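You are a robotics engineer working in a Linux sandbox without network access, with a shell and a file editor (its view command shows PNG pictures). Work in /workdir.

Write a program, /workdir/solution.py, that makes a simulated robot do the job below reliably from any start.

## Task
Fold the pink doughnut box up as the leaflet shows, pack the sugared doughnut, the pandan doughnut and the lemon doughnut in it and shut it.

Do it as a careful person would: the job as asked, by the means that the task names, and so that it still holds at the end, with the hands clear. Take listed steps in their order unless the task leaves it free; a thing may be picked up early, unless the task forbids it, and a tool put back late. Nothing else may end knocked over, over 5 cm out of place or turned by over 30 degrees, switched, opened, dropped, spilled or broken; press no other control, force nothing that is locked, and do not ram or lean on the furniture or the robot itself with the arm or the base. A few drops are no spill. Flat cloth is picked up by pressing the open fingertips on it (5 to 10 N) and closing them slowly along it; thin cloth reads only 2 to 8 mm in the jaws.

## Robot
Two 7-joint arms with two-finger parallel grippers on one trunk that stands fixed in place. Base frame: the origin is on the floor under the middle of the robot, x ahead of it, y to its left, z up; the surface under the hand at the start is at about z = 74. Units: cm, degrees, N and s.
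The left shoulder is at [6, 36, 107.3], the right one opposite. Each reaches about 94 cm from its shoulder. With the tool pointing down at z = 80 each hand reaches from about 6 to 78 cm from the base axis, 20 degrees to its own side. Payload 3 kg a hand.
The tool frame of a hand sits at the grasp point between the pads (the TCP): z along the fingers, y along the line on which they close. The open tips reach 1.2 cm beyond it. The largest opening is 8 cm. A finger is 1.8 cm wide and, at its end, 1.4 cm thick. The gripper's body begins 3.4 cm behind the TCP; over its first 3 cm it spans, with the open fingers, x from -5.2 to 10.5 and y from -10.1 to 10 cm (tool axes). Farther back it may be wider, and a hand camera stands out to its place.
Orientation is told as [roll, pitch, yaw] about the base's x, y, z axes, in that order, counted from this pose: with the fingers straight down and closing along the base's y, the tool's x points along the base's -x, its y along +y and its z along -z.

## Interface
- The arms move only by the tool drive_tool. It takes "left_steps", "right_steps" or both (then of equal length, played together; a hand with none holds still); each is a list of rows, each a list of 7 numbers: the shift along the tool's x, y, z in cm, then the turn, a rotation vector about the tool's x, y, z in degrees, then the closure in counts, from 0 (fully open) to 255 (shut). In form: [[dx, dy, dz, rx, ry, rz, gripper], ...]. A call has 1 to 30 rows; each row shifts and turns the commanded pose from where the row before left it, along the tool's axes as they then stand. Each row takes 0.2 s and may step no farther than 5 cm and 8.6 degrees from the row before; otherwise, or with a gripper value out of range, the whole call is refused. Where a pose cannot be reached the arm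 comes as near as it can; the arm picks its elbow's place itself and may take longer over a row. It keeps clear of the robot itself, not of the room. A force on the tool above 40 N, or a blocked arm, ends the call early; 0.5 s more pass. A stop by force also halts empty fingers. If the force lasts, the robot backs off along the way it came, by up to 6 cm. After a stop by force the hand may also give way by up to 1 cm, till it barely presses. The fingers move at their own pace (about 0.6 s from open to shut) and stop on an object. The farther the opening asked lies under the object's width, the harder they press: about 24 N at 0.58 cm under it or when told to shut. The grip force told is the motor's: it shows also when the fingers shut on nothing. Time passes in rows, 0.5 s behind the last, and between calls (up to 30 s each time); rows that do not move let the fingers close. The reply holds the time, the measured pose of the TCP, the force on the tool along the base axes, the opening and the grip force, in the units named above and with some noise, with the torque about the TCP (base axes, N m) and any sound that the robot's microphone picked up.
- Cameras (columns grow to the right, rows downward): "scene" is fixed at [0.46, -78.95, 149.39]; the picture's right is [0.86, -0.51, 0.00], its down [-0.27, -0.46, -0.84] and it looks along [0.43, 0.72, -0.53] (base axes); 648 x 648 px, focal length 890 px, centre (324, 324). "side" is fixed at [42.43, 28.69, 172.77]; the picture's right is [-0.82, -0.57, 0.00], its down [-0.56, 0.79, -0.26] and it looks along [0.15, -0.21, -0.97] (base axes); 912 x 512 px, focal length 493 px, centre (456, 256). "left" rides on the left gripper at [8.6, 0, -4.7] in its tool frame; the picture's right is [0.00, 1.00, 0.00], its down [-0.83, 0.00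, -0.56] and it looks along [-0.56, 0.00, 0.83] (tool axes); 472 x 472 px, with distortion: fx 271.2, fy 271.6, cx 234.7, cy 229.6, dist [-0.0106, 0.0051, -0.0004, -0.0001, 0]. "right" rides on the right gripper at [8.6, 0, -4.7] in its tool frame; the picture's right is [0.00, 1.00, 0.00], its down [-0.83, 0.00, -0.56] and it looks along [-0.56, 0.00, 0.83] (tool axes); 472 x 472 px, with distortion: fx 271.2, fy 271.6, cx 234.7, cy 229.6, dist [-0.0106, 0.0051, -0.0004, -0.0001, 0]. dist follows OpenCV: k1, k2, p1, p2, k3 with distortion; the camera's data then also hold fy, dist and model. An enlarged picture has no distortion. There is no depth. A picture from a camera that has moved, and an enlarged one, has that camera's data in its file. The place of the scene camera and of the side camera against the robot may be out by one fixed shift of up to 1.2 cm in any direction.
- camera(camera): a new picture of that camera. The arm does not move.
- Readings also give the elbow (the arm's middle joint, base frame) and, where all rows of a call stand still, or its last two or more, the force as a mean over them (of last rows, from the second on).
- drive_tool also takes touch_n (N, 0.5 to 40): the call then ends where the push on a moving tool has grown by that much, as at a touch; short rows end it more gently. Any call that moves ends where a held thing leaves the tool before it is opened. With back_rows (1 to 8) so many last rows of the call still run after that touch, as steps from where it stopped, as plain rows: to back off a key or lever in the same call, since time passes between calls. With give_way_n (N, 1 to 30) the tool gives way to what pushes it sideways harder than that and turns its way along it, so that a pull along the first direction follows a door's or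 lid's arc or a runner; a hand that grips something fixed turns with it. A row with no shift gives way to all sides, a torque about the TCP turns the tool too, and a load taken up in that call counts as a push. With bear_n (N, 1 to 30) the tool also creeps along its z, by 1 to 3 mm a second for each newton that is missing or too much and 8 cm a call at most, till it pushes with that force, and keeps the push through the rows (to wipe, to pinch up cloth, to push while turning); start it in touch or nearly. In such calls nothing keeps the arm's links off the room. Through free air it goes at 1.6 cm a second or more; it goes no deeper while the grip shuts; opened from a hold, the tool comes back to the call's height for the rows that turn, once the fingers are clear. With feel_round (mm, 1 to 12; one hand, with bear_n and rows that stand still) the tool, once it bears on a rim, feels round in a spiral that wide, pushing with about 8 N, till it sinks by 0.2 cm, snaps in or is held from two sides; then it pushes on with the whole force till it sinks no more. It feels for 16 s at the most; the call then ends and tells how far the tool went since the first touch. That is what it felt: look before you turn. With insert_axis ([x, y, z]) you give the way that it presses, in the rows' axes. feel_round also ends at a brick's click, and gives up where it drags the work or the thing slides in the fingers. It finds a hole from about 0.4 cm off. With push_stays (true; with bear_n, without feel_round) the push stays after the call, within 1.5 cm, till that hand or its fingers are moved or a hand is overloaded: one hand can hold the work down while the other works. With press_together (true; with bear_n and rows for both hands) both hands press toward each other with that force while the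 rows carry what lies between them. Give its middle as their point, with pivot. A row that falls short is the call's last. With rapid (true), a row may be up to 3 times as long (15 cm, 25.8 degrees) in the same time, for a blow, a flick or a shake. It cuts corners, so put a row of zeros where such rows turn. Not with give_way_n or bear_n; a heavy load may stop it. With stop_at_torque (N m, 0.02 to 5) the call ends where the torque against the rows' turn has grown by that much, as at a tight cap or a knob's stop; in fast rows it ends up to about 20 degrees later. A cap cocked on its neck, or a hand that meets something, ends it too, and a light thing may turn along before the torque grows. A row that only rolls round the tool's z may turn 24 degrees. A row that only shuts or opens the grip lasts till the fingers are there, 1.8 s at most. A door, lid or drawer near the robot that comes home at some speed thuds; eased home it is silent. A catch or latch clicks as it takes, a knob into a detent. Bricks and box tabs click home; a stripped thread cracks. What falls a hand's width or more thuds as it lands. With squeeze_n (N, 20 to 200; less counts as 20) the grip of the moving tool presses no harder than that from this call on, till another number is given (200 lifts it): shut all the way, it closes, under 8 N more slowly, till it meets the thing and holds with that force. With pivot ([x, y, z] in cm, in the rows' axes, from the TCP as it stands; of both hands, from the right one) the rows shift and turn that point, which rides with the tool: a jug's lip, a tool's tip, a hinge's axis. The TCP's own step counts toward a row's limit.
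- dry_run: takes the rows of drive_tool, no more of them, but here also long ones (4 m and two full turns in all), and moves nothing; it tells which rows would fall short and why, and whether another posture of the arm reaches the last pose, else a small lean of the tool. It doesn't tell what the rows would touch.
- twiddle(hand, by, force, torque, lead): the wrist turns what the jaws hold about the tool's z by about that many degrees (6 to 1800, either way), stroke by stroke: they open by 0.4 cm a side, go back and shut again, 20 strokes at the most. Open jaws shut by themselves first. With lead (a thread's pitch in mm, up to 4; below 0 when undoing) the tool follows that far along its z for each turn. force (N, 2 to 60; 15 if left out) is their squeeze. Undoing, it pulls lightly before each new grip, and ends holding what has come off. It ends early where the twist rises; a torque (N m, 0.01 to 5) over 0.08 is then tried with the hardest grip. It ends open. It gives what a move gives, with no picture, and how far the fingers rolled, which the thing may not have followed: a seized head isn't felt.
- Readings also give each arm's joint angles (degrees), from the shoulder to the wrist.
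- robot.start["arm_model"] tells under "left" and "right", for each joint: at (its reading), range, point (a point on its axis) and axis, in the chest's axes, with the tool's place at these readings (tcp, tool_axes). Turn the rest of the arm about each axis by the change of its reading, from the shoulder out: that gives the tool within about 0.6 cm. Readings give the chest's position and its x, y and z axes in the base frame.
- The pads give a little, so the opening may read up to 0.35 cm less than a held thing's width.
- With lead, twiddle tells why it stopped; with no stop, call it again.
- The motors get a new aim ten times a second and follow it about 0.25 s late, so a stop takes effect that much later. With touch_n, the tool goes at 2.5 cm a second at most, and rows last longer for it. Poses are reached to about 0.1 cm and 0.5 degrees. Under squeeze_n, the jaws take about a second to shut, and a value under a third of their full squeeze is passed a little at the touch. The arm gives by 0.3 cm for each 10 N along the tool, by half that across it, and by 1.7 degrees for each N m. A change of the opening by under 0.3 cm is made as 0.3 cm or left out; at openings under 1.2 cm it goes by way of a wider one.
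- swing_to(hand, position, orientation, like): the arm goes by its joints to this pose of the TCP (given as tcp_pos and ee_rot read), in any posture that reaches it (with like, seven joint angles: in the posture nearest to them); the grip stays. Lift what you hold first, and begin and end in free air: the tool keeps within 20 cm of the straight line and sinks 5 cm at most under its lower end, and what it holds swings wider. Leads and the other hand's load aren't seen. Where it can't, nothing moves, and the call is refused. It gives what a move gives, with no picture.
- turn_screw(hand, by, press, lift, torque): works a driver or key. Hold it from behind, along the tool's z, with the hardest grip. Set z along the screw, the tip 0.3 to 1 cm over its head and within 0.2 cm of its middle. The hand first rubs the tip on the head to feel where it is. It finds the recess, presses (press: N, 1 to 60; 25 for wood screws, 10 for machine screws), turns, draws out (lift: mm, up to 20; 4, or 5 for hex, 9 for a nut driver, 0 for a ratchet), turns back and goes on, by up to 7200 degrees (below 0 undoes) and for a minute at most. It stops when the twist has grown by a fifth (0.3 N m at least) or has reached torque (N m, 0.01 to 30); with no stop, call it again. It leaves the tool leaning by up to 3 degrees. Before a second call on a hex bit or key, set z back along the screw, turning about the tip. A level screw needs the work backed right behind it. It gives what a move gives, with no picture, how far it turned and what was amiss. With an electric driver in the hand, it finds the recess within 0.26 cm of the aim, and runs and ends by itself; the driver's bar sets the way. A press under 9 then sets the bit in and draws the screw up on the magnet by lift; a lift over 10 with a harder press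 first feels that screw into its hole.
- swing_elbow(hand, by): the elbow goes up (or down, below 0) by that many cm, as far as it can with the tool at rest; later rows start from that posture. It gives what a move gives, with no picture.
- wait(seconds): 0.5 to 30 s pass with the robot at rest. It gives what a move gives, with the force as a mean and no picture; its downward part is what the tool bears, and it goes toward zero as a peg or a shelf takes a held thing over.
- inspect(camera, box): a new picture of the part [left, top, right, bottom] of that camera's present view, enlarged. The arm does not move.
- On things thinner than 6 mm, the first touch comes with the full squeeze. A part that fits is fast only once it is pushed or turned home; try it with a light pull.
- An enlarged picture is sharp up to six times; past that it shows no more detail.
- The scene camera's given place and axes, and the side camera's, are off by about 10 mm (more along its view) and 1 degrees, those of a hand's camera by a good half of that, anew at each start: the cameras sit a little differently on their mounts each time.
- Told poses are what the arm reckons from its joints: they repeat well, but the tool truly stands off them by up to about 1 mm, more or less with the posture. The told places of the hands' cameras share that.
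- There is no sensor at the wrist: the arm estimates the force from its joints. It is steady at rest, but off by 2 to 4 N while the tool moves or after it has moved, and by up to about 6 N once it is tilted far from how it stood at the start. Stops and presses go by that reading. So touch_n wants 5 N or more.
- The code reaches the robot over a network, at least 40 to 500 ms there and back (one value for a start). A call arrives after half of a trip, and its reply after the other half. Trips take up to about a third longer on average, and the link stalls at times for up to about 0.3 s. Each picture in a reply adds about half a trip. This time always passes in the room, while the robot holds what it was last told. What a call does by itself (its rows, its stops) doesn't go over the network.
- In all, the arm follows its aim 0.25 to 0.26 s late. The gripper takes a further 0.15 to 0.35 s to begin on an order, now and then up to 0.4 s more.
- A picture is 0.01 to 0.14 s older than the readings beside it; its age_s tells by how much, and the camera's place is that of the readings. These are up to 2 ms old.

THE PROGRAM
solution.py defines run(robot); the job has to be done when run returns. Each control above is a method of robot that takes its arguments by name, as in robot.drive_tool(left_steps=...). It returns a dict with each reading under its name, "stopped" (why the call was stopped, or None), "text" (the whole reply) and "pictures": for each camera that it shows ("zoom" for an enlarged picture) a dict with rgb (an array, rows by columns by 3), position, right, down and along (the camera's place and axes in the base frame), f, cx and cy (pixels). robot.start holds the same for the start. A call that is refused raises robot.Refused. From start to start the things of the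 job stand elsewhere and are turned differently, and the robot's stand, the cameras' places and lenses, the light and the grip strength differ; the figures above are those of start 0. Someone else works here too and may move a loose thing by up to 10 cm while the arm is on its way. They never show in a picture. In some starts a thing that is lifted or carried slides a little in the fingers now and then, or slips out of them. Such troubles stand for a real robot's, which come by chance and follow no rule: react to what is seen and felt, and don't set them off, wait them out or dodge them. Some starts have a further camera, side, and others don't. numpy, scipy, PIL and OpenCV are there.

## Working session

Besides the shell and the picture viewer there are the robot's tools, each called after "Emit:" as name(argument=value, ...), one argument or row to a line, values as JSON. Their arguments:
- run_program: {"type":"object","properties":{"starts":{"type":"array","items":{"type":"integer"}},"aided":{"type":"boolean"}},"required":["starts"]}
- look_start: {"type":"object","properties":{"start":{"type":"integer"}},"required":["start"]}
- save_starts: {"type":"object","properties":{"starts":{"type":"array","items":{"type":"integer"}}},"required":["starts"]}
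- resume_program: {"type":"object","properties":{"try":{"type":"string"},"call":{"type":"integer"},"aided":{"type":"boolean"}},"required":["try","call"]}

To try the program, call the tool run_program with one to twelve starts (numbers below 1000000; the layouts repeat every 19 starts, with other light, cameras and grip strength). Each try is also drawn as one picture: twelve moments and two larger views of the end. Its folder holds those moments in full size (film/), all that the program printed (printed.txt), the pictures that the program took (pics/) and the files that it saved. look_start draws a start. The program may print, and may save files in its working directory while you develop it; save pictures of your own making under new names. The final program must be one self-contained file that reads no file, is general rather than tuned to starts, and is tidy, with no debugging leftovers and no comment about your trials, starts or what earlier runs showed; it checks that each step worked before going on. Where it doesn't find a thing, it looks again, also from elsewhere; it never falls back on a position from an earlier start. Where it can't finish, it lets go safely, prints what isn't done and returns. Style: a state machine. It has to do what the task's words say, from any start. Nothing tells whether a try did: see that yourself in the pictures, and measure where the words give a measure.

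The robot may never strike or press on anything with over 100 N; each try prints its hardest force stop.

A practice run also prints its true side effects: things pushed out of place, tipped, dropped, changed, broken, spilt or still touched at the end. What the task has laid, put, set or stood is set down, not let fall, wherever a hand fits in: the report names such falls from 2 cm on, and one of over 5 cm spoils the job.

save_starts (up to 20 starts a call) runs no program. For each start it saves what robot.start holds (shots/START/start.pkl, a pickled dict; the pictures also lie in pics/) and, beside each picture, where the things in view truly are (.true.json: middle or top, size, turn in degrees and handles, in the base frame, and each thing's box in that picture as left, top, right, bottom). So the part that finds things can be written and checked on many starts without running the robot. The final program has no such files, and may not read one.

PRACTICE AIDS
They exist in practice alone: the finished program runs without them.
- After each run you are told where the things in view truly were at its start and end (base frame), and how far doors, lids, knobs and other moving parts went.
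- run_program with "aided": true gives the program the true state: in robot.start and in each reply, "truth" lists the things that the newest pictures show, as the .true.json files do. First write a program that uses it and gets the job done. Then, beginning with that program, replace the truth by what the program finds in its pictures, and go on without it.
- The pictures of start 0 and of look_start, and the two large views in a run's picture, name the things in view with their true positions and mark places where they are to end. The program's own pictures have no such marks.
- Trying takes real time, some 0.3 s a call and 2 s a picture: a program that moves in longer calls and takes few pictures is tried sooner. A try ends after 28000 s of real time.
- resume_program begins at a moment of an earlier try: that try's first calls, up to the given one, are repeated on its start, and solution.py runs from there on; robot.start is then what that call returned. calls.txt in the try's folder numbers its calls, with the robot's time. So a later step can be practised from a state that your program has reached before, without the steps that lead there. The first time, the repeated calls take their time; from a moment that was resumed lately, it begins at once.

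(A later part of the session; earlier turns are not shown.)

Emit:
run_program(
  starts=[0,2,4,7,11,13],
  aided=true,
)

```text
start 0: the program ran to its end; ended at 82 s after 51 calls; force stops 3, the hardest at 40 N; side effects: none; picture: runs/065_start0/film.png
truly, at the start (base frame, cm): pink doughnut box middle [52.3, 26.1, 74.1], turned -143.0 degrees; sugared doughnut middle [53.8, -22.0, 76.3], turned -67.0 degrees; pink doughnut box inside top [52.6, 25.8, 74.3], turned -143.0 degrees; pandan doughnut middle [61.8, -18.5, 76.3], turned -67.0 degrees; lemon doughnut middle [69.9, -15.0, 76.3], turned -67.0 degrees; pink doughnut box right outer wall middle [41.0, 17.7, 74.1], turned to -0.0 degrees (shut 90.0, open 0.0); pink doughnut box right back ear middle [47.1, 11.3, 74.1], turned to 0.0 degrees (shut 90.0, open 0.0); pink doughnut box right wall top middle [38.1, 15.6, 74.1], turned to 0.0 degrees (shut 90.0, open 0.0); pink doughnut box right front ear middle [36.7, 25.4, 74.1], turned to -0.0 degrees (shut 90.0, open 0.0); pink doughnut box back wall middle [57.6, 18.9, 74.1], turned to -0.0 degrees (shut 90.0, open 0.0); pink doughnut box front wall middle [47.0, 33.2, 74.1], turned to 0.0 degrees (shut 90.0, open 0.0); pink doughnut box right inner wall middle [35.3, 13.5, 74.1], turned to 0.0 degrees (shut 90.0, open 0.0); serving board middle [61.8, -18.5, 74.6], turned -67.0 degrees; pink doughnut box right lid wing middle [53.1, 4.7, 74.1], turned to 0.0 degrees (shut 90.0, open 0.0); pink doughnut box lid middle [62.8, 11.9, 74.1], turned to -0.0 degrees (shut 90.0, open 0.0); pink doughnut box left outer wall middle [63.7, 34.5, 74.1], turned to -0.0 degrees (shut 90.0, open 0.0)
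truly, at the end (base frame, cm): pink doughnut box middle [53.1, 25.8, 74.2], turned -145.0 degrees; sugared doughnut middle [53.8, -22.0, 76.3], turned -67.0 degrees; pink doughnut box inside top [53.3, 25.4, 74.3], turned -145.0 degrees; pandan doughnut middle [61.8, -18.5, 76.3], turned -67.0 degrees; lemon doughnut middle [69.9, -15.0, 76.3], turned -67.0 degrees; pink doughnut box left front ear middle [60.1, 38.5, 77.1], turned to -0.6 degrees (shut 90.0, open 0.0); pink doughnut box right lid wing middle [53.2, 4.4, 74.2], turned to 0.1 degrees (shut 90.0, open 0.0); pink doughnut box front wall middle [49.4, 31.2, 77.2], turned to 73.7 degrees (shut 90.0, open 0.0); pink doughnut box right back ear middle [47.4, 11.2, 74.2], turned to 0.1 degrees (shut 90.0, open 0.0); pink doughnut box lid middle [63.1, 11.2, 74.2], turned to 0.0 degrees (shut 90.0, open 0.0); pink doughnut box back wall middle [58.2, 18.4, 74.2], turned to -0.0 degrees (shut 90.0, open 0.0); pink doughnut box tuck flap middle [67.9, 4.3, 74.2], turned to -0.0 degrees (shut 90.0, open 0.0); pink doughnut box right outer wall middle [41.5, 17.8, 74.2], turned to 0.4 degrees (shut 90.0, open 0.0); pink doughnut box right wall top middle [38.5, 15.7, 74.2], turned to -0.0 degrees (shut 90.0, open 0.0); pink doughnut box left outer wall middle [64.7, 33.8, 74.2], turned to 0.2 degrees (shut 90.0, open 0.0); pink doughnut box right front ear middle [38.7, 23.8, 77.1], turned to -0.6 degrees (shut 90.0, open 0.0)
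truly, parts that move: pink doughnut box right outer wall turns from 90 (shut) to 0 (open) degrees: -0 at the start, -0 to 0.5 on the way, 0.4 at the end; pink doughnut box right back ear turns from 90 (shut) to 0 (open) degrees: 0 at the start, 0 to 0.1 on the way, 0.1 at the end; pink doughnut box right wall top turns from 90 (shut) to 0 (open) degrees: 0 at the start, 0 to 0 on the way, -0 at the end; pink doughnut box right front ear turns from 90 (shut) to 0 (open) degrees: -0 at the start, -10.8 to -0 on the way, -0.6 at the end; pink doughnut box back wall turns from 90 (shut) to 0 (open) degrees: -0 at the start, -0 to -0 on the way, -0 at the end; pink doughnut box front wall turns from 90 (shut) to 0 (open) degrees: 0 at the start, 0 to 140.2 on the way, 73.7 at the end; pink doughnut box right inner wall turns from 90 (shut) to 0 (open) degrees: 0 at the start, 0 to 0 on the way, -0 at the end; pink doughnut box right lid wing turns from 90 (shut) to 0 (open) degrees: 0 at the start, 0 to 0.1 on the way, 0.1 at the end
front_wall: stopped in row 8 (left hand): the force on the tool passed its limit at 40 N (the readings are from after the stop); the commanded pose is now the measured one
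front_wall: 60 is not a number from 0.5 to 30
front_wall: stopped in row 11 (right hand): the force on the tool passed its limit at 40 N (the readings are from after the stop); the commanded pose is now the measured one
front_wall: stopped in row 2 (right hand): the force on the tool passed its limit at 40 N (the readings are from after the stop); the commanded pose is now the measured one
Not done: front_wall and all that comes after it.

start 2: the program ran to its end; ended at 134 s after 76 calls; force stops 4, the hardest at 40 N; side effects: none; picture: runs/065_start2/film.png
truly, at the start (base frame, cm): pink doughnut box middle [40.0, 4.5, 74.1], turned -85.0 degrees; sugared doughnut middle [48.2, -31.3, 76.3], turned -24.0 degrees; pink doughnut box inside top [40.4, 4.6, 74.3], turned -85.0 degrees; pandan doughnut middle [51.9, -23.3, 76.3], turned -24.0 degrees; lemon doughnut middle [55.5, -15.2, 76.3], turned -24.0 degrees; pink doughnut box back wall middle [48.9, 5.4, 74.1], turned to -0.0 degrees (shut 90.0, open 0.0); pink doughnut box lid middle [57.6, 6.2, 74.1], turned to -0.0 degrees (shut 90.0, open 0.0); pink doughnut box left back ear middle [47.5, 18.3, 74.1], turned to 0.0 degrees (shut 90.0, open 0.0); pink doughnut box right back ear middle [49.9, -7.6, 74.1], turned to 0.0 degrees (shut 90.0, open 0.0); pink doughnut box left lid wing middle [56.4, 18.3, 74.1], turned to 0.0 degrees (shut 90.0, open 0.0); pink doughnut box left outer wall middle [38.6, 18.6, 74.1], turned to -0.0 degrees (shut 90.0, open 0.0); pink doughnut box right lid wing middle [58.7, -5.8, 74.1], turned to 0.0 degrees (shut 90.0, open 0.0); pink doughnut box right outer wall middle [41.3, -9.5, 74.1], turned to -0.0 degrees (shut 90.0, open 0.0);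 pink doughnut box front wall middle [31.1, 3.7, 74.1], turned to 0.0 degrees (shut 90.0, open 0.0); pink doughnut box tuck flap middle [65.9, 7.0, 74.1], turned to -0.0 degrees (shut 90.0, open 0.0); pink doughnut box left wall top middle [38.3, 22.1, 74.1], turned to 0.0 degrees (shut 90.0, open 0.0)
truly, at the end (base frame, cm): pink doughnut box middle [40.8, 4.6, 74.1], turned -84.0 degrees; sugared doughnut middle [48.3, -31.3, 76.3], turned -25.0 degrees; pink doughnut box inside top [41.2, 4.7, 74.3], turned -84.0 degrees; pandan doughnut middle [52.0, -23.3, 76.3], turned -25.0 degrees; lemon doughnut middle [55.7, -15.3, 76.3], turned -25.0 degrees; pink doughnut box left inner wall middle [38.4, 25.7, 74.2], turned to -0.0 degrees (shut 90.0, open 0.0); pink doughnut box right inner wall middle [43.1, -16.5, 74.2], turned to -0.0 degrees (shut 90.0, open 0.0); pink doughnut box left wall top middle [38.8, 22.2, 74.2], turned to -0.0 degrees (shut 90.0, open 0.0); pink doughnut box right wall top middle [42.7, -13.0, 74.2], turned to -0.0 degrees (shut 90.0, open 0.0); pink doughnut box left outer wall middle [39.2, 18.6, 74.2], turned to 0.0 degrees (shut 90.0, open 0.0); pink doughnut box right outer wall middle [42.3, -9.4, 74.2], turned to 0.0 degrees (shut 90.0, open 0.0); pink doughnut box right front ear middle [33.5, -9.3, 74.2], turned to 0.0 degrees (shut 90.0, open 0.0); pink doughnut box left back ear middle [48.0, 18.5, 74.2], turned to 0.0 degrees (shut 90.0, open 0.0); serving board middle [52.0, -23.3, 74.6], turned -25.0 degrees; pink doughnut box left front ear middle [30.6, 16.6, 74.2], turned to 0.0 degrees (shut 90.0, open 0.0); pink doughnut box right back ear middle [50.9, -7.4, 74.2], turned to 0.5 degrees (shut 90.0, open 0.0)
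truly, parts that move: pink doughnut box back wall turns from 90 (shut) to 0 (open) degrees: -0 at the start, -0 to -0 on the way, -0 at the end; pink doughnut box lid turns from 90 (shut) to 0 (open) degrees: -0 at the start, -0 to -0 on the way, 0 at the end; pink doughnut box left back ear turns from 90 (shut) to 0 (open) degrees: 0 at the start, 0 to 0 on the way, 0 at the end; pink doughnut box right back ear turns from 90 (shut) to 0 (open) degrees: 0 at the start, 0 to 0.5 on the way, 0.5 at the end; pink doughnut box left lid wing turns from 90 (shut) to 0 (open) degrees: 0 at the start, 0 to 0 on the way, 0 at the end; pink doughnut box left outer wall turns from 90 (shut) to 0 (open) degrees: -0 at the start, -0 to -0 on the way, 0 at the end; pink doughnut box right lid wing turns from 90 (shut) to 0 (open) degrees: 0 at the start, 0 to 0 on the way, 0 at the end; pink doughnut box right outer wall turns from 90 (shut) to 0 (open) degrees: -0 at the start, -0 to -0 on the way, 0 at the end
front_wall: stopped in row 12 (left hand): the force on the tool passed its limit at 40 N (the readings are from after the stop); the commanded pose is now the measured one
front_wall: stopped in row 2 (left hand): the force on the tool passed its limit at 40 N (the readings are from after the stop); the commanded pose is now the measured one
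front_wall: stopped in row 9 (right hand): the force on the tool passed its limit at 40 N (the readings are from after the stop); the commanded pose is now the measured one
front_wall: stopped in row 8 (right hand): the force on the tool passed its limit at 40 N (the readings are from after the stop); the commanded pose is now the measured one
Not done: front_wall and all that comes after it.

start 4: the program ran to its end; ended at 117 s after 72 calls; force stops 3, the hardest at 42 N; side effects: none; picture: runs/065_start4/film.png
truly, at the start (base frame, cm): pink doughnut box middle [41.5, 20.3, 74.1], turned -73.0 degrees; sugared doughnut middle [37.2, -8.0, 76.3], turned -122.0 degrees; pink doughnut box inside top [41.9, 20.4, 74.3], turned -73.0 degrees; pandan doughnut middle [44.7, -12.6, 76.3], turned -122.0 degrees; lemon doughnut middle [52.2, -17.3, 76.3], turned -122.0 degrees; serving board middle [44.7, -12.6, 74.6], turned -122.0 degrees; pink doughnut box left lid wing middle [54.9, 37.0, 74.1], turned to 0.0 degrees (shut 90.0, open 0.0); pink doughnut box lid middle [58.4, 25.4, 74.1], turned to -0.0 degrees (shut 90.0, open 0.0); pink doughnut box left back ear middle [46.1, 35.3, 74.1], turned to 0.0 degrees (shut 90.0, open 0.0); pink doughnut box back wall middle [50.1, 22.9, 74.1], turned to -0.0 degrees (shut 90.0, open 0.0); pink doughnut box tuck flap middle [66.4, 27.8, 74.1], turned to -0.0 degrees (shut 90.0, open 0.0); yellow t-shirt middle [72.0, -32.1, 77.6], its own corners (two of the hem, then the upper outer ends) [[80.0, -32.2, 74.2], [72.7, -33.2, 74.2], [67.3, -22.9, 74.1], [77.5, -40.5, 74.1]], the middle of its top edge [63.7, -30.8, 74.5], 19% lying open; pink doughnut box left outer wall middle [37.4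, 33.8, 74.1], turned to -0.0 degrees (shut 90.0, open 0.0); pink doughnut box right inner wall middle [47.7, 0.0, 74.1], turned to 0.0 degrees (shut 90.0, open 0.0); pink doughnut box left wall top middle [36.4, 37.2, 74.1], turned to 0.0 degrees (shut 90.0, open 0.0); pink doughnut box right lid wing middle [61.9, 13.8, 74.1], turned to 0.0 degrees (shut 90.0, open 0.0)
truly, at the end (base frame, cm): pink doughnut box middle [42.3, 20.8, 74.1], turned -72.0 degrees; sugared doughnut middle [37.2, -8.0, 76.3], turned -122.0 degrees; pink doughnut box inside top [42.7, 20.9, 74.3], turned -72.0 degrees; pandan doughnut middle [44.7, -12.6, 76.3], turned -122.0 degrees; lemon doughnut middle [52.2, -17.3, 76.3], turned -122.0 degrees; pink doughnut box left inner wall middle [35.8, 40.9, 74.2], turned to -0.0 degrees (shut 90.0, open 0.0); pink doughnut box left wall top middle [36.9, 37.6, 74.2], turned to -0.0 degrees (shut 90.0, open 0.0); pink doughnut box right inner wall middle [48.8, 0.6, 74.2], turned to -0.0 degrees (shut 90.0, open 0.0); pink doughnut box right wall top middle [47.7, 3.9, 74.2], turned to 0.0 degrees (shut 90.0, open 0.0); pink doughnut box right front ear middle [37.9, 5.7, 74.2], turned to 0.0 degrees (shut 90.0, open 0.0); pink doughnut box left back ear middle [46.7, 35.8, 74.2], turned to 0.1 degrees (shut 90.0, open 0.0); pink doughnut box left outer wall middle [38.0, 34.2, 74.2], turned to 0.0 degrees (shut 90.0, open 0.0); pink doughnut box right outer wall middle [46.6, 7.3, 74.2], turned to 0.1 degrees (shut 90.0, open 0.0); serving board middle [44.7, -12.6, 74.6], turned -122.0 degrees; pink doughnut box left lid wing middle [55.4, 37.7, 74.2], turned to 0.0 degrees (shut 90.0, open 0.0); pink doughnut box left front ear middle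 [30.0, 30.4, 74.2], turned to 0.0 degrees (shut 90.0, open 0.0)
truly, parts that move: pink doughnut box left lid wing turns from 90 (shut) to 0 (open) degrees: 0 at the start, 0 to 0 on the way, 0 at the end; pink doughnut box lid turns from 90 (shut) to 0 (open) degrees: -0 at the start, -0 to -0 on the way, 0 at the end; pink doughnut box left back ear turns from 90 (shut) to 0 (open) degrees: 0 at the start, 0 to 0.1 on the way, 0.1 at the end; pink doughnut box back wall turns from 90 (shut) to 0 (open) degrees: -0 at the start, -0 to -0 on the way, -0 at the end; pink doughnut box tuck flap turns from 90 (shut) to 0 (open) degrees: -0 at the start, -0 to -0 on the way, -0 at the end; pink doughnut box left outer wall turns from 90 (shut) to 0 (open) degrees: -0 at the start, -0 to -0 on the way, 0 at the end; pink doughnut box right inner wall turns from 90 (shut) to 0 (open) degrees: 0 at the start, 0 to 0 on the way, -0 at the end; pink doughnut box left wall top turns from 90 (shut) to 0 (open) degrees: 0 at the start, 0 to 0 on the way, -0 at the end
front_wall: a pose is out of reach
front_wall: stopped in row 13 (left hand): the force on the tool passed its limit at 42 N (the readings are from after the stop); the commanded pose is now the measured one
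front_wall: stopped in row 2 (left hand): the force on the tool passed its limit at 40 N (the readings are from after the stop); the commanded pose is now the measured one
front_wall: stopped in row 12 (left hand): the force on the tool passed its limit at 40 N (the readings are from after the stop); the commanded pose is now the measured one
Not done: front_wall and all that comes after it.

start 7: the program ran to its end; ended at 54 s after 36 calls; force stops 0; side effects: none; picture: runs/065_start7/film.png
truly, at the start (base frame, cm): pink doughnut box middle [53.9, 27.4, 74.1], turned -67.0 degrees; sugared doughnut middle [64.9, -3.0, 76.3], turned 83.0 degrees; pink doughnut box inside top [54.3, 27.5, 74.3], turned -67.0 degrees; pandan doughnut middle [56.1, -2.0, 76.3], turned 83.0 degrees; lemon doughnut middle [47.4, -0.9, 76.3], turned 83.0 degrees; pink doughnut box left outer wall middle [48.3, 40.3, 74.1], turned to -0.0 degrees (shut 90.0, open 0.0); pink doughnut box left back ear middle [56.8, 42.8, 74.1], turned to 0.0 degrees (shut 90.0, open 0.0); pink doughnut box left wall top middle [46.9, 43.6, 74.1], turned to 0.0 degrees (shut 90.0, open 0.0); pink doughnut box left front ear middle [40.7, 35.8, 74.1], turned to -0.0 degrees (shut 90.0, open 0.0); pink doughnut box back wall middle [62.1, 30.9, 74.1], turned to -0.0 degrees (shut 90.0, open 0.0); pink doughnut box front wall middle [45.7, 23.8, 74.1], turned to 0.0 degrees (shut 90.0, open 0.0); pink doughnut box left inner wall middle [45.5, 46.8, 74.1], turned to 0.0 degrees (shut 90.0, open 0.0); pink doughnut box left lid wing middle [65.3, 45.5, 74.1], turned to 0.0 degrees (shut 90.0, open 0.0); pink doughnut box lid middle [70.1, 34.4, 74.1], turned to -0.0 degrees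 (shut 90.0, open 0.0); serving board middle [56.1, -2.0, 74.6], turned 83.0 degrees; pink doughnut box right outer wall middle [59.5, 14.4, 74.1], turned to -0.0 degrees (shut 90.0, open 0.0)
truly, at the end (base frame, cm): pink doughnut box middle [56.4, 28.5, 74.2], turned -64.0 degrees; sugared doughnut middle [64.9, -3.0, 76.3], turned 83.0 degrees; pink doughnut box inside top [56.8, 28.7, 74.3], turned -64.0 degrees; pandan doughnut middle [56.1, -2.0, 76.3], turned 83.0 degrees; lemon doughnut middle [47.4, -0.9, 76.3], turned 83.0 degrees; pink doughnut box front wall middle [50.9, 25.8, 77.4], turned to 80.9 degrees (shut 90.0, open 0.0); pink doughnut box right front ear middle [56.7, 14.1, 77.2], turned to -0.9 degrees (shut 90.0, open 0.0); pink doughnut box left front ear middle [45.1, 37.4, 77.2], turned to -0.9 degrees (shut 90.0, open 0.0); pink doughnut box right outer wall middle [62.7, 15.9, 74.2], turned to 0.0 degrees (shut 90.0, open 0.0); pink doughnut box back wall middle [64.4, 32.5, 74.1], turned to 0.1 degrees (shut 90.0, open 0.0); pink doughnut box right wall top middle [64.3, 12.7, 74.2], turned to 0.0 degrees (shut 90.0, open 0.0); pink doughnut box left outer wall middle [50.1, 41.1, 74.2], turned to -0.0 degrees (shut 90.0, open 0.0); pink doughnut box right back ear middle [70.0, 20.8, 74.2], turned to 0.0 degrees (shut 90.0, open 0.0); pink doughnut box right inner wall middle [65.8, 9.5, 74.2], turned to -0.0 degrees (shut 90.0, open 0.0); pink doughnut box left back ear middle [58.5, 44.1, 74.2], turned to 0.1 degrees (shut 90.0, open 0.0); pink doughnut box left wall top middle [48.5, 44.4, 74.2], turned to 0.0 degrees (shut 90.0, open 0.0)
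truly, parts that move: pink doughnut box left outer wall turns from 90 (shut) to 0 (open) degrees: -0 at the start, -0 to 0.1 on the way, -0 at the end; pink doughnut box left back ear turns from 90 (shut) to 0 (open) degrees: 0 at the start, 0 to 0.1 on the way, 0.1 at the end; pink doughnut box left wall top turns from 90 (shut) to 0 (open) degrees: 0 at the start, 0 to 0 on the way, 0 at the end; pink doughnut box left front ear turns from 90 (shut) to 0 (open) degrees: -0 at the start, -5.6 to -0 on the way, -0.9 at the end; pink doughnut box back wall turns from 90 (shut) to 0 (open) degrees: -0 at the start, -0 to 0.1 on the way, 0.1 at the end; pink doughnut box front wall turns from 90 (shut) to 0 (open) degrees: 0 at the start, 0 to 138.5 on the way, 80.9 at the end; pink doughnut box left inner wall turns from 90 (shut) to 0 (open) degrees: 0 at the start, 0 to 0 on the way, -0 at the end; pink doughnut box left lid wing turns from 90 (shut) to 0 (open) degrees: 0 at the start, 0 to 0.1 on the way, 0.1 at the end
front_wall: 60 is not a number from 0.5 to 30
front_wall: a pose is out of reach
front_wall: a pose is out of reach
front_wall: a pose is out of reach
The hands are not clear: a pose is out of reach
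Not done: front_wall and all that comes after it.

start 11: the program ran to its end; ended at 115 s after 76 calls; force stops 4, the hardest at 40 N; side effects: none; picture: runs/065_start11/film.png
truly, at the start (base frame, cm): pink doughnut box middle [55.9, 30.4, 74.1], turned -14.0 degrees; sugared doughnut middle [64.5, 3.4, 76.3], turned 148.0 degrees; pink doughnut box inside top [56.0, 30.8, 74.3], turned -14.0 degrees; pandan doughnut middle [59.8, -4.0, 76.3], turned 148.0 degrees; lemon doughnut middle [55.1, -11.5, 76.3], turned 148.0 degrees; pink doughnut box left back ear middle [45.4, 42.0, 74.1], turned to 0.0 degrees (shut 90.0, open 0.0); pink doughnut box left lid wing middle [48.4, 50.5, 74.1], turned to 0.0 degrees (shut 90.0, open 0.0); pink doughnut box back wall middle [58.0, 39.1, 74.1], turned to -0.0 degrees (shut 90.0, open 0.0); pink doughnut box lid middle [60.1, 47.5, 74.1], turned to -0.0 degrees (shut 90.0, open 0.0); serving board middle [59.8, -4.0, 74.6], turned 148.0 degrees; pink doughnut box left outer wall middle [42.2, 33.8, 74.1], turned to -0.0 degrees (shut 90.0, open 0.0); pink doughnut box tuck flap middle [62.1, 55.7, 74.1], turned to -0.0 degrees (shut 90.0, open 0.0); pink doughnut box left wall top middle [38.7, 34.7, 74.1], turned to -0.0 degrees (shut 90.0, open 0.0); pink doughnut box left inner wall middle [35.3, 35.5, 74.1], turned to -0.0 degrees (shut 90.0, open 0.0); pink doughnut box right lid wing middle [71.9, 44.7, 74.1], turned to 0.0 degrees (shut 90.0, open 0.0); pink doughnut box right back ear middle [70.6, 35.8, 74.1], turned to 0.0 degrees (shut 90.0, open 0.0)
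truly, at the end (base frame, cm): pink doughnut box middle [56.2, 31.8, 74.1], turned -11.0 degrees; sugared doughnut middle [64.5, 3.4, 76.3], turned 148.0 degrees; pink doughnut box inside top [56.3, 32.2, 74.3], turned -11.0 degrees; pandan doughnut middle [59.8, -4.0, 76.3], turned 148.0 degrees; lemon doughnut middle [55.1, -11.5, 76.3], turned 148.0 degrees; pink doughnut box lid middle [59.7, 49.1, 74.2], turned to 0.0 degrees (shut 90.0, open 0.0); pink doughnut box tuck flap middle [61.4, 57.3, 74.2], turned to -0.0 degrees (shut 90.0, open 0.0); pink doughnut box left lid wing middle [47.9, 51.5, 74.2], turned to 0.0 degrees (shut 90.0, open 0.0); pink doughnut box back wall middle [58.0, 40.5, 74.1], turned to -0.0 degrees (shut 90.0, open 0.0); pink doughnut box front wall middle [54.4, 23.1, 74.2], turned to 0.7 degrees (shut 90.0, open 0.0); serving board middle [59.8, -4.0, 74.6], turned 148.0 degrees; pink doughnut box left back ear middle [45.2, 42.9, 74.2], turned to 0.0 degrees (shut 90.0, open 0.0); pink doughnut box right front ear middle [67.2, 20.6, 74.2], turned to 0.0 degrees (shut 90.0, open 0.0); pink doughnut box right lid wing middle [71.6, 46.7, 74.2], turned to 0.0 degrees (shut 90.0, open 0.0); pink doughnut box right back ear middle [70.7, 37.8, 74.2], turned to 0.0 degrees (shut 90.0, open 0.0); pink doughnut box left front ear middle [41.7, 25.8, 74.2], turned to 0.0 degrees (shut 90.0, open 0.0)
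truly, parts that move: pink doughnut box left back ear turns from 90 (shut) to 0 (open) degrees: 0 at the start, 0 to 0 on the way, 0 at the end; pink doughnut box left lid wing turns from 90 (shut) to 0 (open) degrees: 0 at the start, 0 to 0 on the way, 0 at the end; pink doughnut box back wall turns from 90 (shut) to 0 (open) degrees: -0 at the start, -0 to -0 on the way, -0 at the end; pink doughnut box lid turns from 90 (shut) to 0 (open) degrees: -0 at the start, -0 to 0.1 on the way, 0 at the end; pink doughnut box left outer wall turns from 90 (shut) to 0 (open) degrees: -0 at the start, -0 to 0.1 on the way, 0 at the end; pink doughnut box tuck flap turns from 90 (shut) to 0 (open) degrees: -0 at the start, -0 to -0 on the way, -0 at the end; pink doughnut box left wall top turns from 90 (shut) to 0 (open) degrees: -0 at the start, -0 to -0 on the way, -0 at the end; pink doughnut box left inner wall turns from 90 (shut) to 0 (open) degrees: -0 at the start, -0 to -0 on the way, -0 at the end
front_wall: stopped in row 12 (left hand): the force on the tool passed its limit at 40 N (the readings are from after the stop); the commanded pose is now the measured one
front_wall: stopped in row 12 (left hand): the force on the tool passed its limit at 40 N (the readings are from after the stop); the commanded pose is now the measured one
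front_wall: stopped in row 3 (left hand): the force on the tool passed its limit at 40 N (the readings are from after the stop); the commanded pose is now the measured one
front_wall: stopped in row 12 (left hand): the force on the tool passed its limit at 40 N (the readings are from after the stop); the commanded pose is now the measured one
Not done: front_wall and all that comes after it.

start 13: the program ran to its end; ended at 53 s after 39 calls; force stops 1, the hardest at 40 N; side effects: none; picture: runs/065_start13/film.png
truly, at the start (base frame, cm): pink doughnut box middle [43.2, 23.1, 74.1], turned -99.0 degrees; sugared doughnut middle [35.0, -21.2, 76.3], turned -118.0 degrees; pink doughnut box inside top [43.6, 23.0, 74.3], turned -99.0 degrees; pandan doughnut middle [42.8, -25.2, 76.3], turned -118.0 degrees; lemon doughnut middle [50.6, -29.3, 76.3], turned -118.0 degrees; pink doughnut box left lid wing middle [62.6, 32.2, 74.1], turned to 0.0 degrees (shut 90.0, open 0.0); pink doughnut box lid middle [60.7, 20.2, 74.1], turned to -0.0 degrees (shut 90.0, open 0.0); pink doughnut box left back ear middle [54.0, 34.5, 74.1], turned to 0.0 degrees (shut 90.0, open 0.0); pink doughnut box back wall middle [52.0, 21.6, 74.1], turned to -0.0 degrees (shut 90.0, open 0.0); pink doughnut box tuck flap middle [68.9, 18.9, 74.1], turned to -0.0 degrees (shut 90.0, open 0.0); pink doughnut box left outer wall middle [45.5, 37.0, 74.1], turned to -0.0 degrees (shut 90.0, open 0.0); pink doughnut box left wall top middle [46.1, 40.5, 74.1], turned to 0.0 degrees (shut 90.0, open 0.0); pink doughnut box right lid wing middle [58.7, 8.3, 74.1], turned to 0.0 degrees (shut 90.0, open 0.0); pink doughnut box left inner wall middle [46.7, 44.0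, 74.1], turned to 0.0 degrees (shut 90.0, open 0.0); pink doughnut box right back ear middle [49.8, 8.8, 74.1], turned to 0.0 degrees (shut 90.0, open 0.0); leaflet middle [87.6, 21.4, 87.3], turned -89.0 degrees
truly, at the end (base frame, cm): pink doughnut box middle [43.5, 23.1, 74.1], turned -99.0 degrees; sugared doughnut middle [35.0, -21.2, 76.3], turned -118.0 degrees; pink doughnut box inside top [43.9, 23.0, 74.3], turned -99.0 degrees; pandan doughnut middle [42.8, -25.2, 76.3], turned -118.0 degrees; lemon doughnut middle [50.6, -29.3, 76.3], turned -118.0 degrees; pink doughnut box front wall middle [34.7, 24.5, 74.2], turned to 0.0 degrees (shut 90.0, open 0.0); pink doughnut box right front ear middle [32.8, 11.6, 74.2], turned to 0.0 degrees (shut 90.0, open 0.0); pink doughnut box left front ear middle [36.9, 37.3, 74.2], turned to 0.0 degrees (shut 90.0, open 0.0); pink doughnut box right outer wall middle [41.3, 9.1, 74.2], turned to 0.1 degrees (shut 90.0, open 0.0); pink doughnut box right wall top middle [40.7, 5.6, 74.2], turned to -0.0 degrees (shut 90.0, open 0.0); pink doughnut box left outer wall middle [45.7, 37.0, 74.2], turned to 0.0 degrees (shut 90.0, open 0.0); pink doughnut box right inner wall middle [40.1, 2.1, 74.2], turned to -0.0 degrees (shut 90.0, open 0.0); pink doughnut box back wall middle [52.3, 21.7, 74.1], turned to 0.0 degrees (shut 90.0, open 0.0); pink doughnut box left back ear middle [54.2, 34.5, 74.2], turned to 0.0 degrees (shut 90.0, open 0.0); pink doughnut box right back ear middle [50.1, 8.8, 74.2], turned to 0.0 degrees (shut 90.0, open 0.0); pink doughnut box left wall top middle [46.3, 40.5, 74.2], turned to -0.0 degrees (shut 90.0, open 0.0)
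truly, parts that move: pink doughnut box left lid wing turns from 90 (shut) to 0 (open) degrees: 0 at the start, 0 to 0 on the way, 0 at the end; pink doughnut box lid turns from 90 (shut) to 0 (open) degrees: -0 at the start, -0 to -0 on the way, 0 at the end; pink doughnut box left back ear turns from 90 (shut) to 0 (open) degrees: 0 at the start, 0 to 0 on the way, 0 at the end; pink doughnut box back wall turns from 90 (shut) to 0 (open) degrees: -0 at the start, -0 to -0 on the way, 0 at the end; pink doughnut box tuck flap turns from 90 (shut) to 0 (open) degrees: -0 at the start, -0 to -0 on the way, -0 at the end; pink doughnut box left outer wall turns from 90 (shut) to 0 (open) degrees: -0 at the start, -0 to -0 on the way, 0 at the end; pink doughnut box left wall top turns from 90 (shut) to 0 (open) degrees: 0 at the start, 0 to 0 on the way, -0 at the end; pink doughnut box right lid wing turns from 90 (shut) to 0 (open) degrees: 0 at the start, 0 to 0 on the way, 0 at the end
front_wall: a pose is out of reach
front_wall: stopped in row 12 (left hand): the force on the tool passed its limit at 40 N (the readings are from after the stop); the commanded pose is now the measured one
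front_wall: a pose is out of reach
front_wall: a pose is out of reach
The hands are not clear: a pose is out of reach
Not done: front_wall and all that comes after it.
```

```bash
cd /workdir; for s in 0 2 13 7; do echo == $s; head -22 runs/065_start$s/log.txt | sed -n '4,17p' | cut -c1-210; done; sed -n '/^def front/,/^def back/p' src_old/steps.py | head -60; grep -n "class Lift" -A32 src_old/steps.py
```

```text
== 0
10 front_wall/approach t10 R(2.3,3.6,5.8)F(-0,1,1)w8.0J(31,52,22,95,-3,16,-37) box(0.0,0.0,0.1)y0 
13 front_wall t12 R(2.4,3.7,2.7)F(-1,-1,-0)w8.0J(31,56,21,93,-4,14,-38) box(0.0,0.0,0.1)y0 
14 front_wall t14 R(2.3,3.7,1.8)F(-2,0,9)w8.0J(32,57,21,92,-4,14,-38) box(-0.1,0.1,0.1)y0 
15 front_wall/lift_front t17 L(-2.8,-14.3,3.7)F(1,-0,1)w0.0J(10,18,-11,153,20,10,-63) box(-0.1,0.1,0.1)y0 
16 front_wall/lift_front/walk t19 L(-2.8,-13.8,1.6)F(0,0,-1)w0.0J(8,22,-7,152,22,7,-65) box(-0.1,0.1,0.1)y0 
17 front_wall/lift_front/walk t21 L(-2.8,-13.3,1.3)F(1,0,-1)w0.1J(8,23,-7,151,22,7,-64) box(-0.1,0.1,0.2)y0 
   ! 17 stopped in row 8 (left hand): the force on the tool passed its limit at 40 N (the readings are from after the stop); the commanded pose is now the measured one
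PRINT front_wall: stopped in row 8 (left hand): the force on the tool passed its limit at 40 N (the readings are from after the stop); the commanded pose is now the measured one
18 recover/withdraw t22 L(-2.8,-13.3,1.3)F(2,1,-1)w0.0J(8,23,-6,151,22,7,-64) box(-0.1,0.1,0.1)y0 
19 recover/withdraw t23 L(-2.8,-13.3,9.2)F(2,-0,-1)w0.0J(18,7,-20,155,7,19,-53) box(-0.1,0.1,0.1)y0 
20 recover/withdraw t25 L(-2.8,-13.4,30.0)F(1,-1,-2)w0.0J(12,-24,-15,147,-7,55,2) box(-0.1,-0.0,0.1)y0 
21 recover/withdraw t26 R(2.3,3.7,1.8)F(-2,-0,-0)w8.0J(32,57,21,92,-4,14,-38) box(-0.1,-0.0,0.1)y0 
22 recover/withdraw t28 R(4.6,6.0,9.1)F(1,1,-2)w8.0J(26,45,25,103,-3,15,-39) box(-0.1,-0.0,0.1)y0 
23 recover/withdraw t31 R(4.7,6.1,30.0)F(1,2,0)w8.0J(51,32,-2,78,1,70,49) box(-0.1,-0.0,0.1)y0 
== 2
10 front_wall/approach t13 L(-2.3,3.6,5.8)F(-1,0,0)w8.0J(65,26,-32,134,61,45,-147) box(0.0,0.0,0.1)y0 
13 front_wall t15 L(-2.3,3.6,2.7)F(-1,-1,-1)w8.0J(64,31,-30,132,66,44,-151) box(0.0,0.0,0.1)y0 
14 front_wall t17 L(-2.4,3.6,1.8)F(-3,-7,20)w8.0J(63,32,-29,132,67,44,-152) box(0.0,0.0,0.1)y0 
15 front_wall/lift_front t21 R(3.1,-14.2,3.7)F(-0,1,0)w0.0J(28,21,25,149,-39,14,76) box(0.0,0.0,0.1)y0 
16 front_wall/lift_front/walk t23 R(3.2,-13.8,1.6)F(-0,-1,-0)w0.0J(32,25,20,147,-44,12,80) box(0.0,0.0,0.1)y0 
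17 front_wall/lift_front/walk t27 R(3.2,-12.8,1.2)F(-1,1,-0)w0.0J(31,26,19,146,-43,12,78) box(-0.1,0.3,0.1)y1 
   ! 17 stopped in row 12 (left hand): the force on the tool passed its limit at 40 N (the readings are from after the stop); the commanded pose is now the measured one
PRINT front_wall: stopped in row 12 (left hand): the force on the tool passed its limit at 40 N (the readings are from after the stop); the commanded pose is now the measured one
18 recover/withdraw t28 L(-2.4,3.8,1.8)F(-0,-2,-0)w8.0J(63,32,-29,131,67,44,-152) box(-0.1,0.3,0.1)y1 
19 recover/withdraw t29 L(-4.8,6.2,9.1)F(0,1,-1)w8.0J(64,22,-35,134,54,48,-144) box(-0.1,0.3,0.1)y1 
20 recover/withdraw t33 L(-4.8,6.2,30.0)F(-1,2,-1)w8.0J(66,-12,-32,135,-8,55,40) box(-0.1,0.3,0.1)y1 
21 recover/withdraw t34 R(3.2,-12.8,1.2)F(0,-0,1)w0.0J(31,26,19,146,-43,12,78) box(-0.1,0.3,0.1)y1 
22 recover/withdraw t36 R(3.2,-12.8,9.2)F(-1,0,-1)w0.0J(16,12,40,151,-21,21,61) box(-0.1,0.3,0.1)y1 
23 recover/withdraw t38 R(3.1,-12.9,30.0)F(-1,1,-1)w0.0J(16,-26,41,144,20,58,43) box(-0.1,0.3,0.1)y1 
== 13
10 front_wall/approach t11 L(-2.3,3.6,5.8)F(-0,0,0)w8.0J(45,24,-34,136,42,51,-167) box(0.0,0.0,0.1)y0 
13 front_wall t12 L(-2.3,3.5,2.8)F(0,-1,0)w8.0J(44,30,-32,134,47,50,-171) box(0.0,0.0,0.1)y0 
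14 front_wall t14 L(-2.4,3.6,1.7)F(-1,-6,15)w8.0J(43,31,-30,134,48,49,-172) box(0.0,0.0,0.1)y0 
15 front_wall/lift_front t16 R(12.7,-4.9,28.9)F(0,-0,0)w0.0J(28,6,30,119,-4,56,12) box(0.0,0.0,0.1)y0 
   ! 15 right hand out of reach, approached as far as the arm can: row 6 (row 6: the arm would meet the other arm; short by 1.2 cm and 4.0 degrees)
PRINT front_wall: a pose is out of reach
16 recover/withdraw t17 L(-2.3,3.6,1.7)F(-1,-6,15)w8.0J(43,31,-30,134,48,49,-172) box(0.0,0.0,0.1)y0 
17 recover/withdraw t18 L(-4.7,5.9,8.5)F(0,0,-0)w8.0J(45,24,-37,132,38,56,-166) box(-0.0,0.1,0.2)y0 
18 recover/withdraw t22 L(-4.7,6.0,29.6)F(-0,0,0)w8.0J(41,-17,-28,140,-10,55,20) box(-0.0,0.1,0.2)y0 
19 recover/withdraw/post t26 L(-20.6,-3.4,34.6)F(0,0,0)w8.0J(42,-46,-47,145,-33,74,-74) R(20.8,3.4,34.9)F(-0,-0,-0)w8.0J(21,-4,24,120,2,64,-46) box(-0.0,0.1,0.2)y0 
22 front_wall/approach t29 L(-2.2,3.6,5.3)F(-0,0,2)w8.0J(123,-45,-120,137,-33,45,-114) box(0.0,0.0,0.2)y0 
25 front_wall t30 L(-2.3,3.6,2.2)F(-0,-0,1)w8.0J(127,-47,-126,135,-35,42,-114) box(0.0,0.0,0.2)y0 
26 front_wall t32 L(-2.2,3.6,1.7)F(-0,-9,33)w8.0J(128,-48,-127,135,-36,42,-113) box(0.0,0.0,0.1)y0 
27 front_wall/lift_front t35 R(3.2,-14.4,3.9)F(-1,-0,0)w0.0J(50,41,18,108,-21,34,83) box(0.0,0.0,0.1)y0 
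== 7
10 front_wall/approach t11 L(-2.3,3.6,5.8)F(-0,1,1)w8.0J(17,28,-16,126,45,46,-147) box(0.0,0.0,0.1)y0 
13 front_wall t12 L(-2.3,3.6,2.7)F(0,1,2)w8.0J(15,32,-14,124,47,44,-150) box(0.0,0.0,0.1)y0 
14 front_wall t14 L(-2.3,3.6,1.8)F(-1,-7,16)w8.0J(15,33,-13,124,48,44,-150) box(0.0,0.0,0.1)y0 
15 front_wall/lift_front t17 R(3.1,-14.2,3.7)F(1,-0,1)w0.0J(43,45,14,100,-17,37,36) box(0.0,0.0,0.1)y0 
16 front_wall/lift_front/walk t19 R(3.1,-13.8,1.6)F(1,-1,2)w0.0J(44,48,14,98,-18,36,36) box(0.0,0.0,0.1)y0 
17 front_wall/lift_front/walk t22 R(3.2,-12.8,1.3)F(2,-11,6)w0.0J(43,49,14,96,-17,37,35) box(0.0,0.3,0.1)y1 
18 front_wall/lift_front/walk t24 R(2.8,-12.5,1.5)F(5,-11,2)w0.0J(53,52,6,88,-18,50,55) box(0.0,0.5,0.1)y1 front=5
19 front_wall/lift_front t28 R(3.0,-9.4,5.3)F(0,-7,2)w0.0J(64,44,-12,104,-36,11,68) box(-0.1,0.9,0.1)y3 front=56
20 front_wall/lift_front t31 R(3.1,-12.7,1.9)F(0,0,2)w0.0J(70,47,-17,108,-38,6,75) box(0.0,0.9,0.1)y3 front=25
21 front_wall t32 L(-3.9,9.4,2.3)F(1,1,3)w8.0J(12,38,-16,114,44,50,-149) box(-0.0,0.8,0.2)y3 
22 front_wall t34 L(-3.8,9.3,1.8)F(-2,-8,22)w8.0J(12,39,-15,113,45,50,-149) box(0.0,0.9,0.2)y3 
23 front_wall/crease_front t40 R(2.8,-2.4,4.4)F(-0,-4,10)w0.0J(48,55,5,82,-22,31,46) box(0.1,1.0,0.1)y3 front=137 LfrontE=-4 RfrontE=-4
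PRINT front_wall: 60 is not a number from 0.5 to 30
24 recover/withdraw t40 L(-3.8,9.5,1.8)F(1,-0,19)w8.0J(12,39,-15,113,45,50,-149) box(0.1,1.0,0.1)y3 
def front_ear(H, S, note, top=150, seconds=20):
    def way(e, z=3.7):
        n = np.array([-sin(e), cos(e)])
        touch = np.array([10.5, -5.65]) + 3.4 * np.array([cos(e), sin(e)]) - HALF * n
        return S.pose([*touch, z], -90, at=(-.88 * np.clip(cos(e) * 3, -1, 1), 4 + ramp(e, 0, .7, 20, 2.2), 0), width=8)
    H.go(S.hand, S.pose([26, -8, 22], -90, width=8), raised(way(-35), 5)); H.go(S.hand, way(-35), step=2)
    for A in (range(-20, 91, 10), range(100, top + 1, 10)):
        H.go(S.hand, *map(way, A), step=1); note(f'ear{A[-1]}')
    H.wait(seconds)
    H.go(S.hand, *map(way, range(top - 10, 49, -10)), step=1.5); note('rest')
    H.go(S.hand, S.pose([26, -5, 12], -90, width=8))


def back_ear(H, S, note, top=155, seconds=20, erect=False):
33:class Lift:
34-    """Walks the shut fingertips down the cut edge of a flat panel, corner by corner, till it lies on their flank."""
35-    HALF, STEP = 1.38, 0.55
36-    YAW, ROLL = np.degrees(np.arcsin([0.2 / HALF, STEP / 2 / HALF]))
37-
38-    def __init__(self, hinge, reach, push, more, leaned=1.8):
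39-        self.hinge, self.reach, self.push, self.more, self.leaned = hinge, reach, push, more, leaned
40-
41-    def corner(self, k, x, z, yaw, roll, lean=0, up=0):
42-        return self.hinge.pose([x, k * self.HALF, z], yaw, np.hypot(roll, lean), np.degrees(np.arctan2(-roll, lean)),
43-                               at=(-0.88, -k * self.HALF, TIP - up), width=0)
44-
45-    def ready(self):
46-        return self.corner(1, self.reach + 1, 2.5, self.YAW, 0)
47-
48-    def walk(self, H, hand, note):
49-        far, near = self.reach + .6, self.reach - self.push
50-        H.go(hand, self.corner(1, far, .4, self.YAW, 0), step=.4)
51-        H.go(hand, self.corner(1, far, -.03, self.YAW, 0), self.corner(1, near, -.03, self.YAW, 0), step=0.15); note('push')
52-        top = self.STEP + .2
53-        H.go(hand, self.corner(1, near - self.more / 3, top, self.YAW, self.ROLL), self.corner(1, near - self.more / 2, top, 0, self.ROLL),
54-             self.corner(-1, near - self.more, .2, -self.YAW, self.ROLL), step=.2, turn=3); note('walk')
55-
56-    def at(self, height, ease=0., overlap=STEP):
57-        x = np.sqrt(self.reach ** 2 - height ** 2) - self.push - self.more + ease
58-        k = ramp(height, .7, 1, 1.4, 0)
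59-        return self.corner(-1, x, height + .2, -self.YAW * k, self.ROLL * k, ramp(height, .6, 0, self.leaned, 27), overlap)
60-
61-
62-def grip_pose(hand, box, x=0., z=3.9, width=0, lean=0):
63-    return box.pose([x, -5.7, z], 180 if hand == 'left' else 0, lean, width=width)
64-
65-
```

```bash
cd /workdir; sed -n '1,32p;66,135p' src_old/steps.py; grep -l "walk" runs/0[0-4]*/log.txt runs/0[0-4]*/printed.txt 2>/dev/null | tr '\n' ' '
```

```text
# ---------------------------------------------------------------- folding
TIP = 1.25
HALF = 0.125
PARK = {'left': Pose(np.array([48., 45, 104]), DOWNWARD), 'right': Pose(np.array([48., -20, 104]), DOWNWARD)}


def ramp(a, *knots):
    return float(np.interp(a, knots[0::2], knots[1::2]))


def raised(pose, by):
    return Pose(pose.p + UP * by, pose.R, pose.width)


def turned(pose, axis, angle, centre):
    Q = about(axis, angle)
    return Pose(centre + Q @ (pose.p - centre), Q @ pose.R, pose.width)


def underside(r, a, y=0.):
    """The point at radius r on the outer face of a panel that stands at angle a, in its hinge's frame."""
    return [r * cos(a) + HALF * sin(a), y, HALF + r * sin(a) - HALF * cos(a)]


def pusher(hinge, reach, a, lean, overlap):
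    """Shut fingers behind a panel of that reach: its edge lies on their flank, later their tip on its face."""
    if a < 90 - lean:
        return hinge.pose(underside(reach, a), 0, lean, at=(-0.88, 0, TIP - overlap), width=0)
    return hinge.pose(underside(reach - overlap, a), 0, lean, at=(-0.88, 0, TIP), width=0)


def pinch_front(H, hand, box, note, x=0., press=0., lean=0):
    g = lambda z, w: grip_pose(hand, box, x, z, w, lean)
    H.go(hand, g(26, 4), g(9, 4))
    H.go(hand, g(3.9 + press, 4), g(3.9 + press, 0), step=1.5)
    if press:
        H.go(hand, g(3.9 + press, 0), g(3.9, 0), step=.2)
    note('pinch')


def drag(H, hand, goals, note, x=0.):
    H.go(hand, *[grip_pose(hand, F, x) for F in goals], step=1.5, turn=5); note('dragged')


def let_go(H, hand, park=True):
    H.go(hand, H.shifted(hand, [0, 0, 0], 3)); H.go(hand, H.shifted(hand, [0, 0, 6]), H.shifted(hand, [0, 0, 22]), *[PARK[hand]] * park)


def holder(box, x, y, bearing, lean, depth):
    """Open fingers that press on the card with the lower edges of their tips."""
    return box.pose([x, y, 2 * HALF - depth], bearing, lean, at=(.88, 0, TIP), width=8)


def raise_front(H, box, note):
    front = box.child(3.0, -5.65, -90)
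    lift = Lift(front, 6.5, .7, .3)
    base = lambda d: holder(box, -2.5, 3.8, 135, 25, d)
    H.move({'left': [base(-20), base(-1)], 'right': [raised(lift.ready(), 18), lift.ready()]})
    H.go('left', base(.55), step=.3); note('hold')
    lift.walk(H, 'right', note)
    H.go('right', *[lift.at(6.5 * sin(a), ramp(a, 25, 0, 45, .5), ramp(a, 25, .55, 60, 1.3)) for a in (6, 7.5, 9, 11, 13, 15, 17, 19, 22, 25, 28, 31, 35, 40, 45, 50, 55, 60)]); note('up')
    H.go('right', *[pusher(front, 6.5, a, 27, 1.0) for a in (50, 40, 30, 20)], step=1); note('rest')


def crease_front(H, box, note, top, seconds):
    front = box.child(3.0, -5.65, -90)
    wall = lambda d: holder(box, -4, 9.5, 135, 25, d)
    H.go('left', H.shifted('left', [0, 0, 2]), wall(-1.5), wall(-.6)); H.go('left', wall(.7), step=0.3); note('rehold')
    way = lambda a: pusher(front, 6.5, a, ramp(a, 70, 27, 120, 15), 1.3)
    H.go('right', *map(way, np.arange(25, top + 1, 5)), step=1); note(f'to{top}')
    for _ in range(seconds // 30): H.wait(30)
    H.go('right', *map(way, np.arange(top - 5, 59, -10)), step=1.5); note('back')
    H.move({'right': [H.shifted('right', [0, 0, 20]), PARK['right']], 'left': [wall(-22), PARK['left']]}); note('end')


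def fold_back(H, box, note, start, top, seconds):
    R = 23.35
    hinge = lambda a: box.child(ramp(a, 66, 4.5, 100, -1), 5.65, 90)
    hold = lambda d: holder(box, 20, 0, 0, 25, d)
    lean = lambda a: ramp(a, 120, 27, 140, 18)
    way = lambda a: pusher(hinge(a), R, a, lean(a), R - ramp(a, 95, 20, 110, 17, 120, 12, 128, 8, 134, 5.5))
    if start < 20:
        lift = Lift(hinge(0), R, .5, .25)
        H.move({'right': [hold(-25), hold(-8), hold(-1)], 'left': [raised(lift.ready(), 20), raised(lift.ready(), 8), lift.ready()]})
        H.go('right', hold(.7), step=.3); note('hold')
        lift.walk(H, 'left', note)
        H.go('left', *[lift.at(h) for h in (.8, 1, 1.2, 1.4, 1.6, 1.8, 2.2, 2.8, 3.4, 4, 5, 6, 7, 8.5, 10)]); note('up')
        first = lambda a: pusher(hinge(a), R - ramp(a, 30, .6, 70, .2), a, 27, ramp(a, 35, .55, 55, 1.2, 64, 1.2, 75, 3))
        H.go('left', *map(first, range(30, 76, 5)), step=1.5); note('to75')
        start = 80
    else:
        first = pusher(hinge(start), 26, start, 27, 3)
        H.move({'right': [hold(-25), hold(-1), hold(-1)], 'left': [Pose(np.array([*first.p[:2], 104]), first.R, 0), first, way(start)]})
        H.go('right', hold(.7), step=.3); note('hold')
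    H.go('left', *map(way, [*range(start, 96, 5), *range(100, 121, 4), *range(122, top + 1, 2)]), step=1.5); note('top')
    for _ in range(seconds // 30): H.wait(30)
    H.go('left', *map(way, [*range(top - 4, 99, -4), 90, 80, 70]), step=2.5); note('rest')
    H.go('left', raised(way(70), 8), raised(way(70), 12), raised(PARK['left'], 4))
    H.go('right', hold(-12), hold(-28), PARK['right']); note('end')


runs/023_start5/log.txt runs/026_start5/log.txt runs/027_start5/log.txt runs/031_start5/log.txt runs/033_start5/log.txt runs/034_start5/log.txt runs/035_start5/log.txt runs/038_start5/log.txt runs/040_start5/log.txt runs/041_start5/log.txt runs/043_start5/log.txt runs/045_start5/log.txt runs/049_start5/log.txt runs/028_start5/printed.txt runs/048_start5/printed.txt 
```

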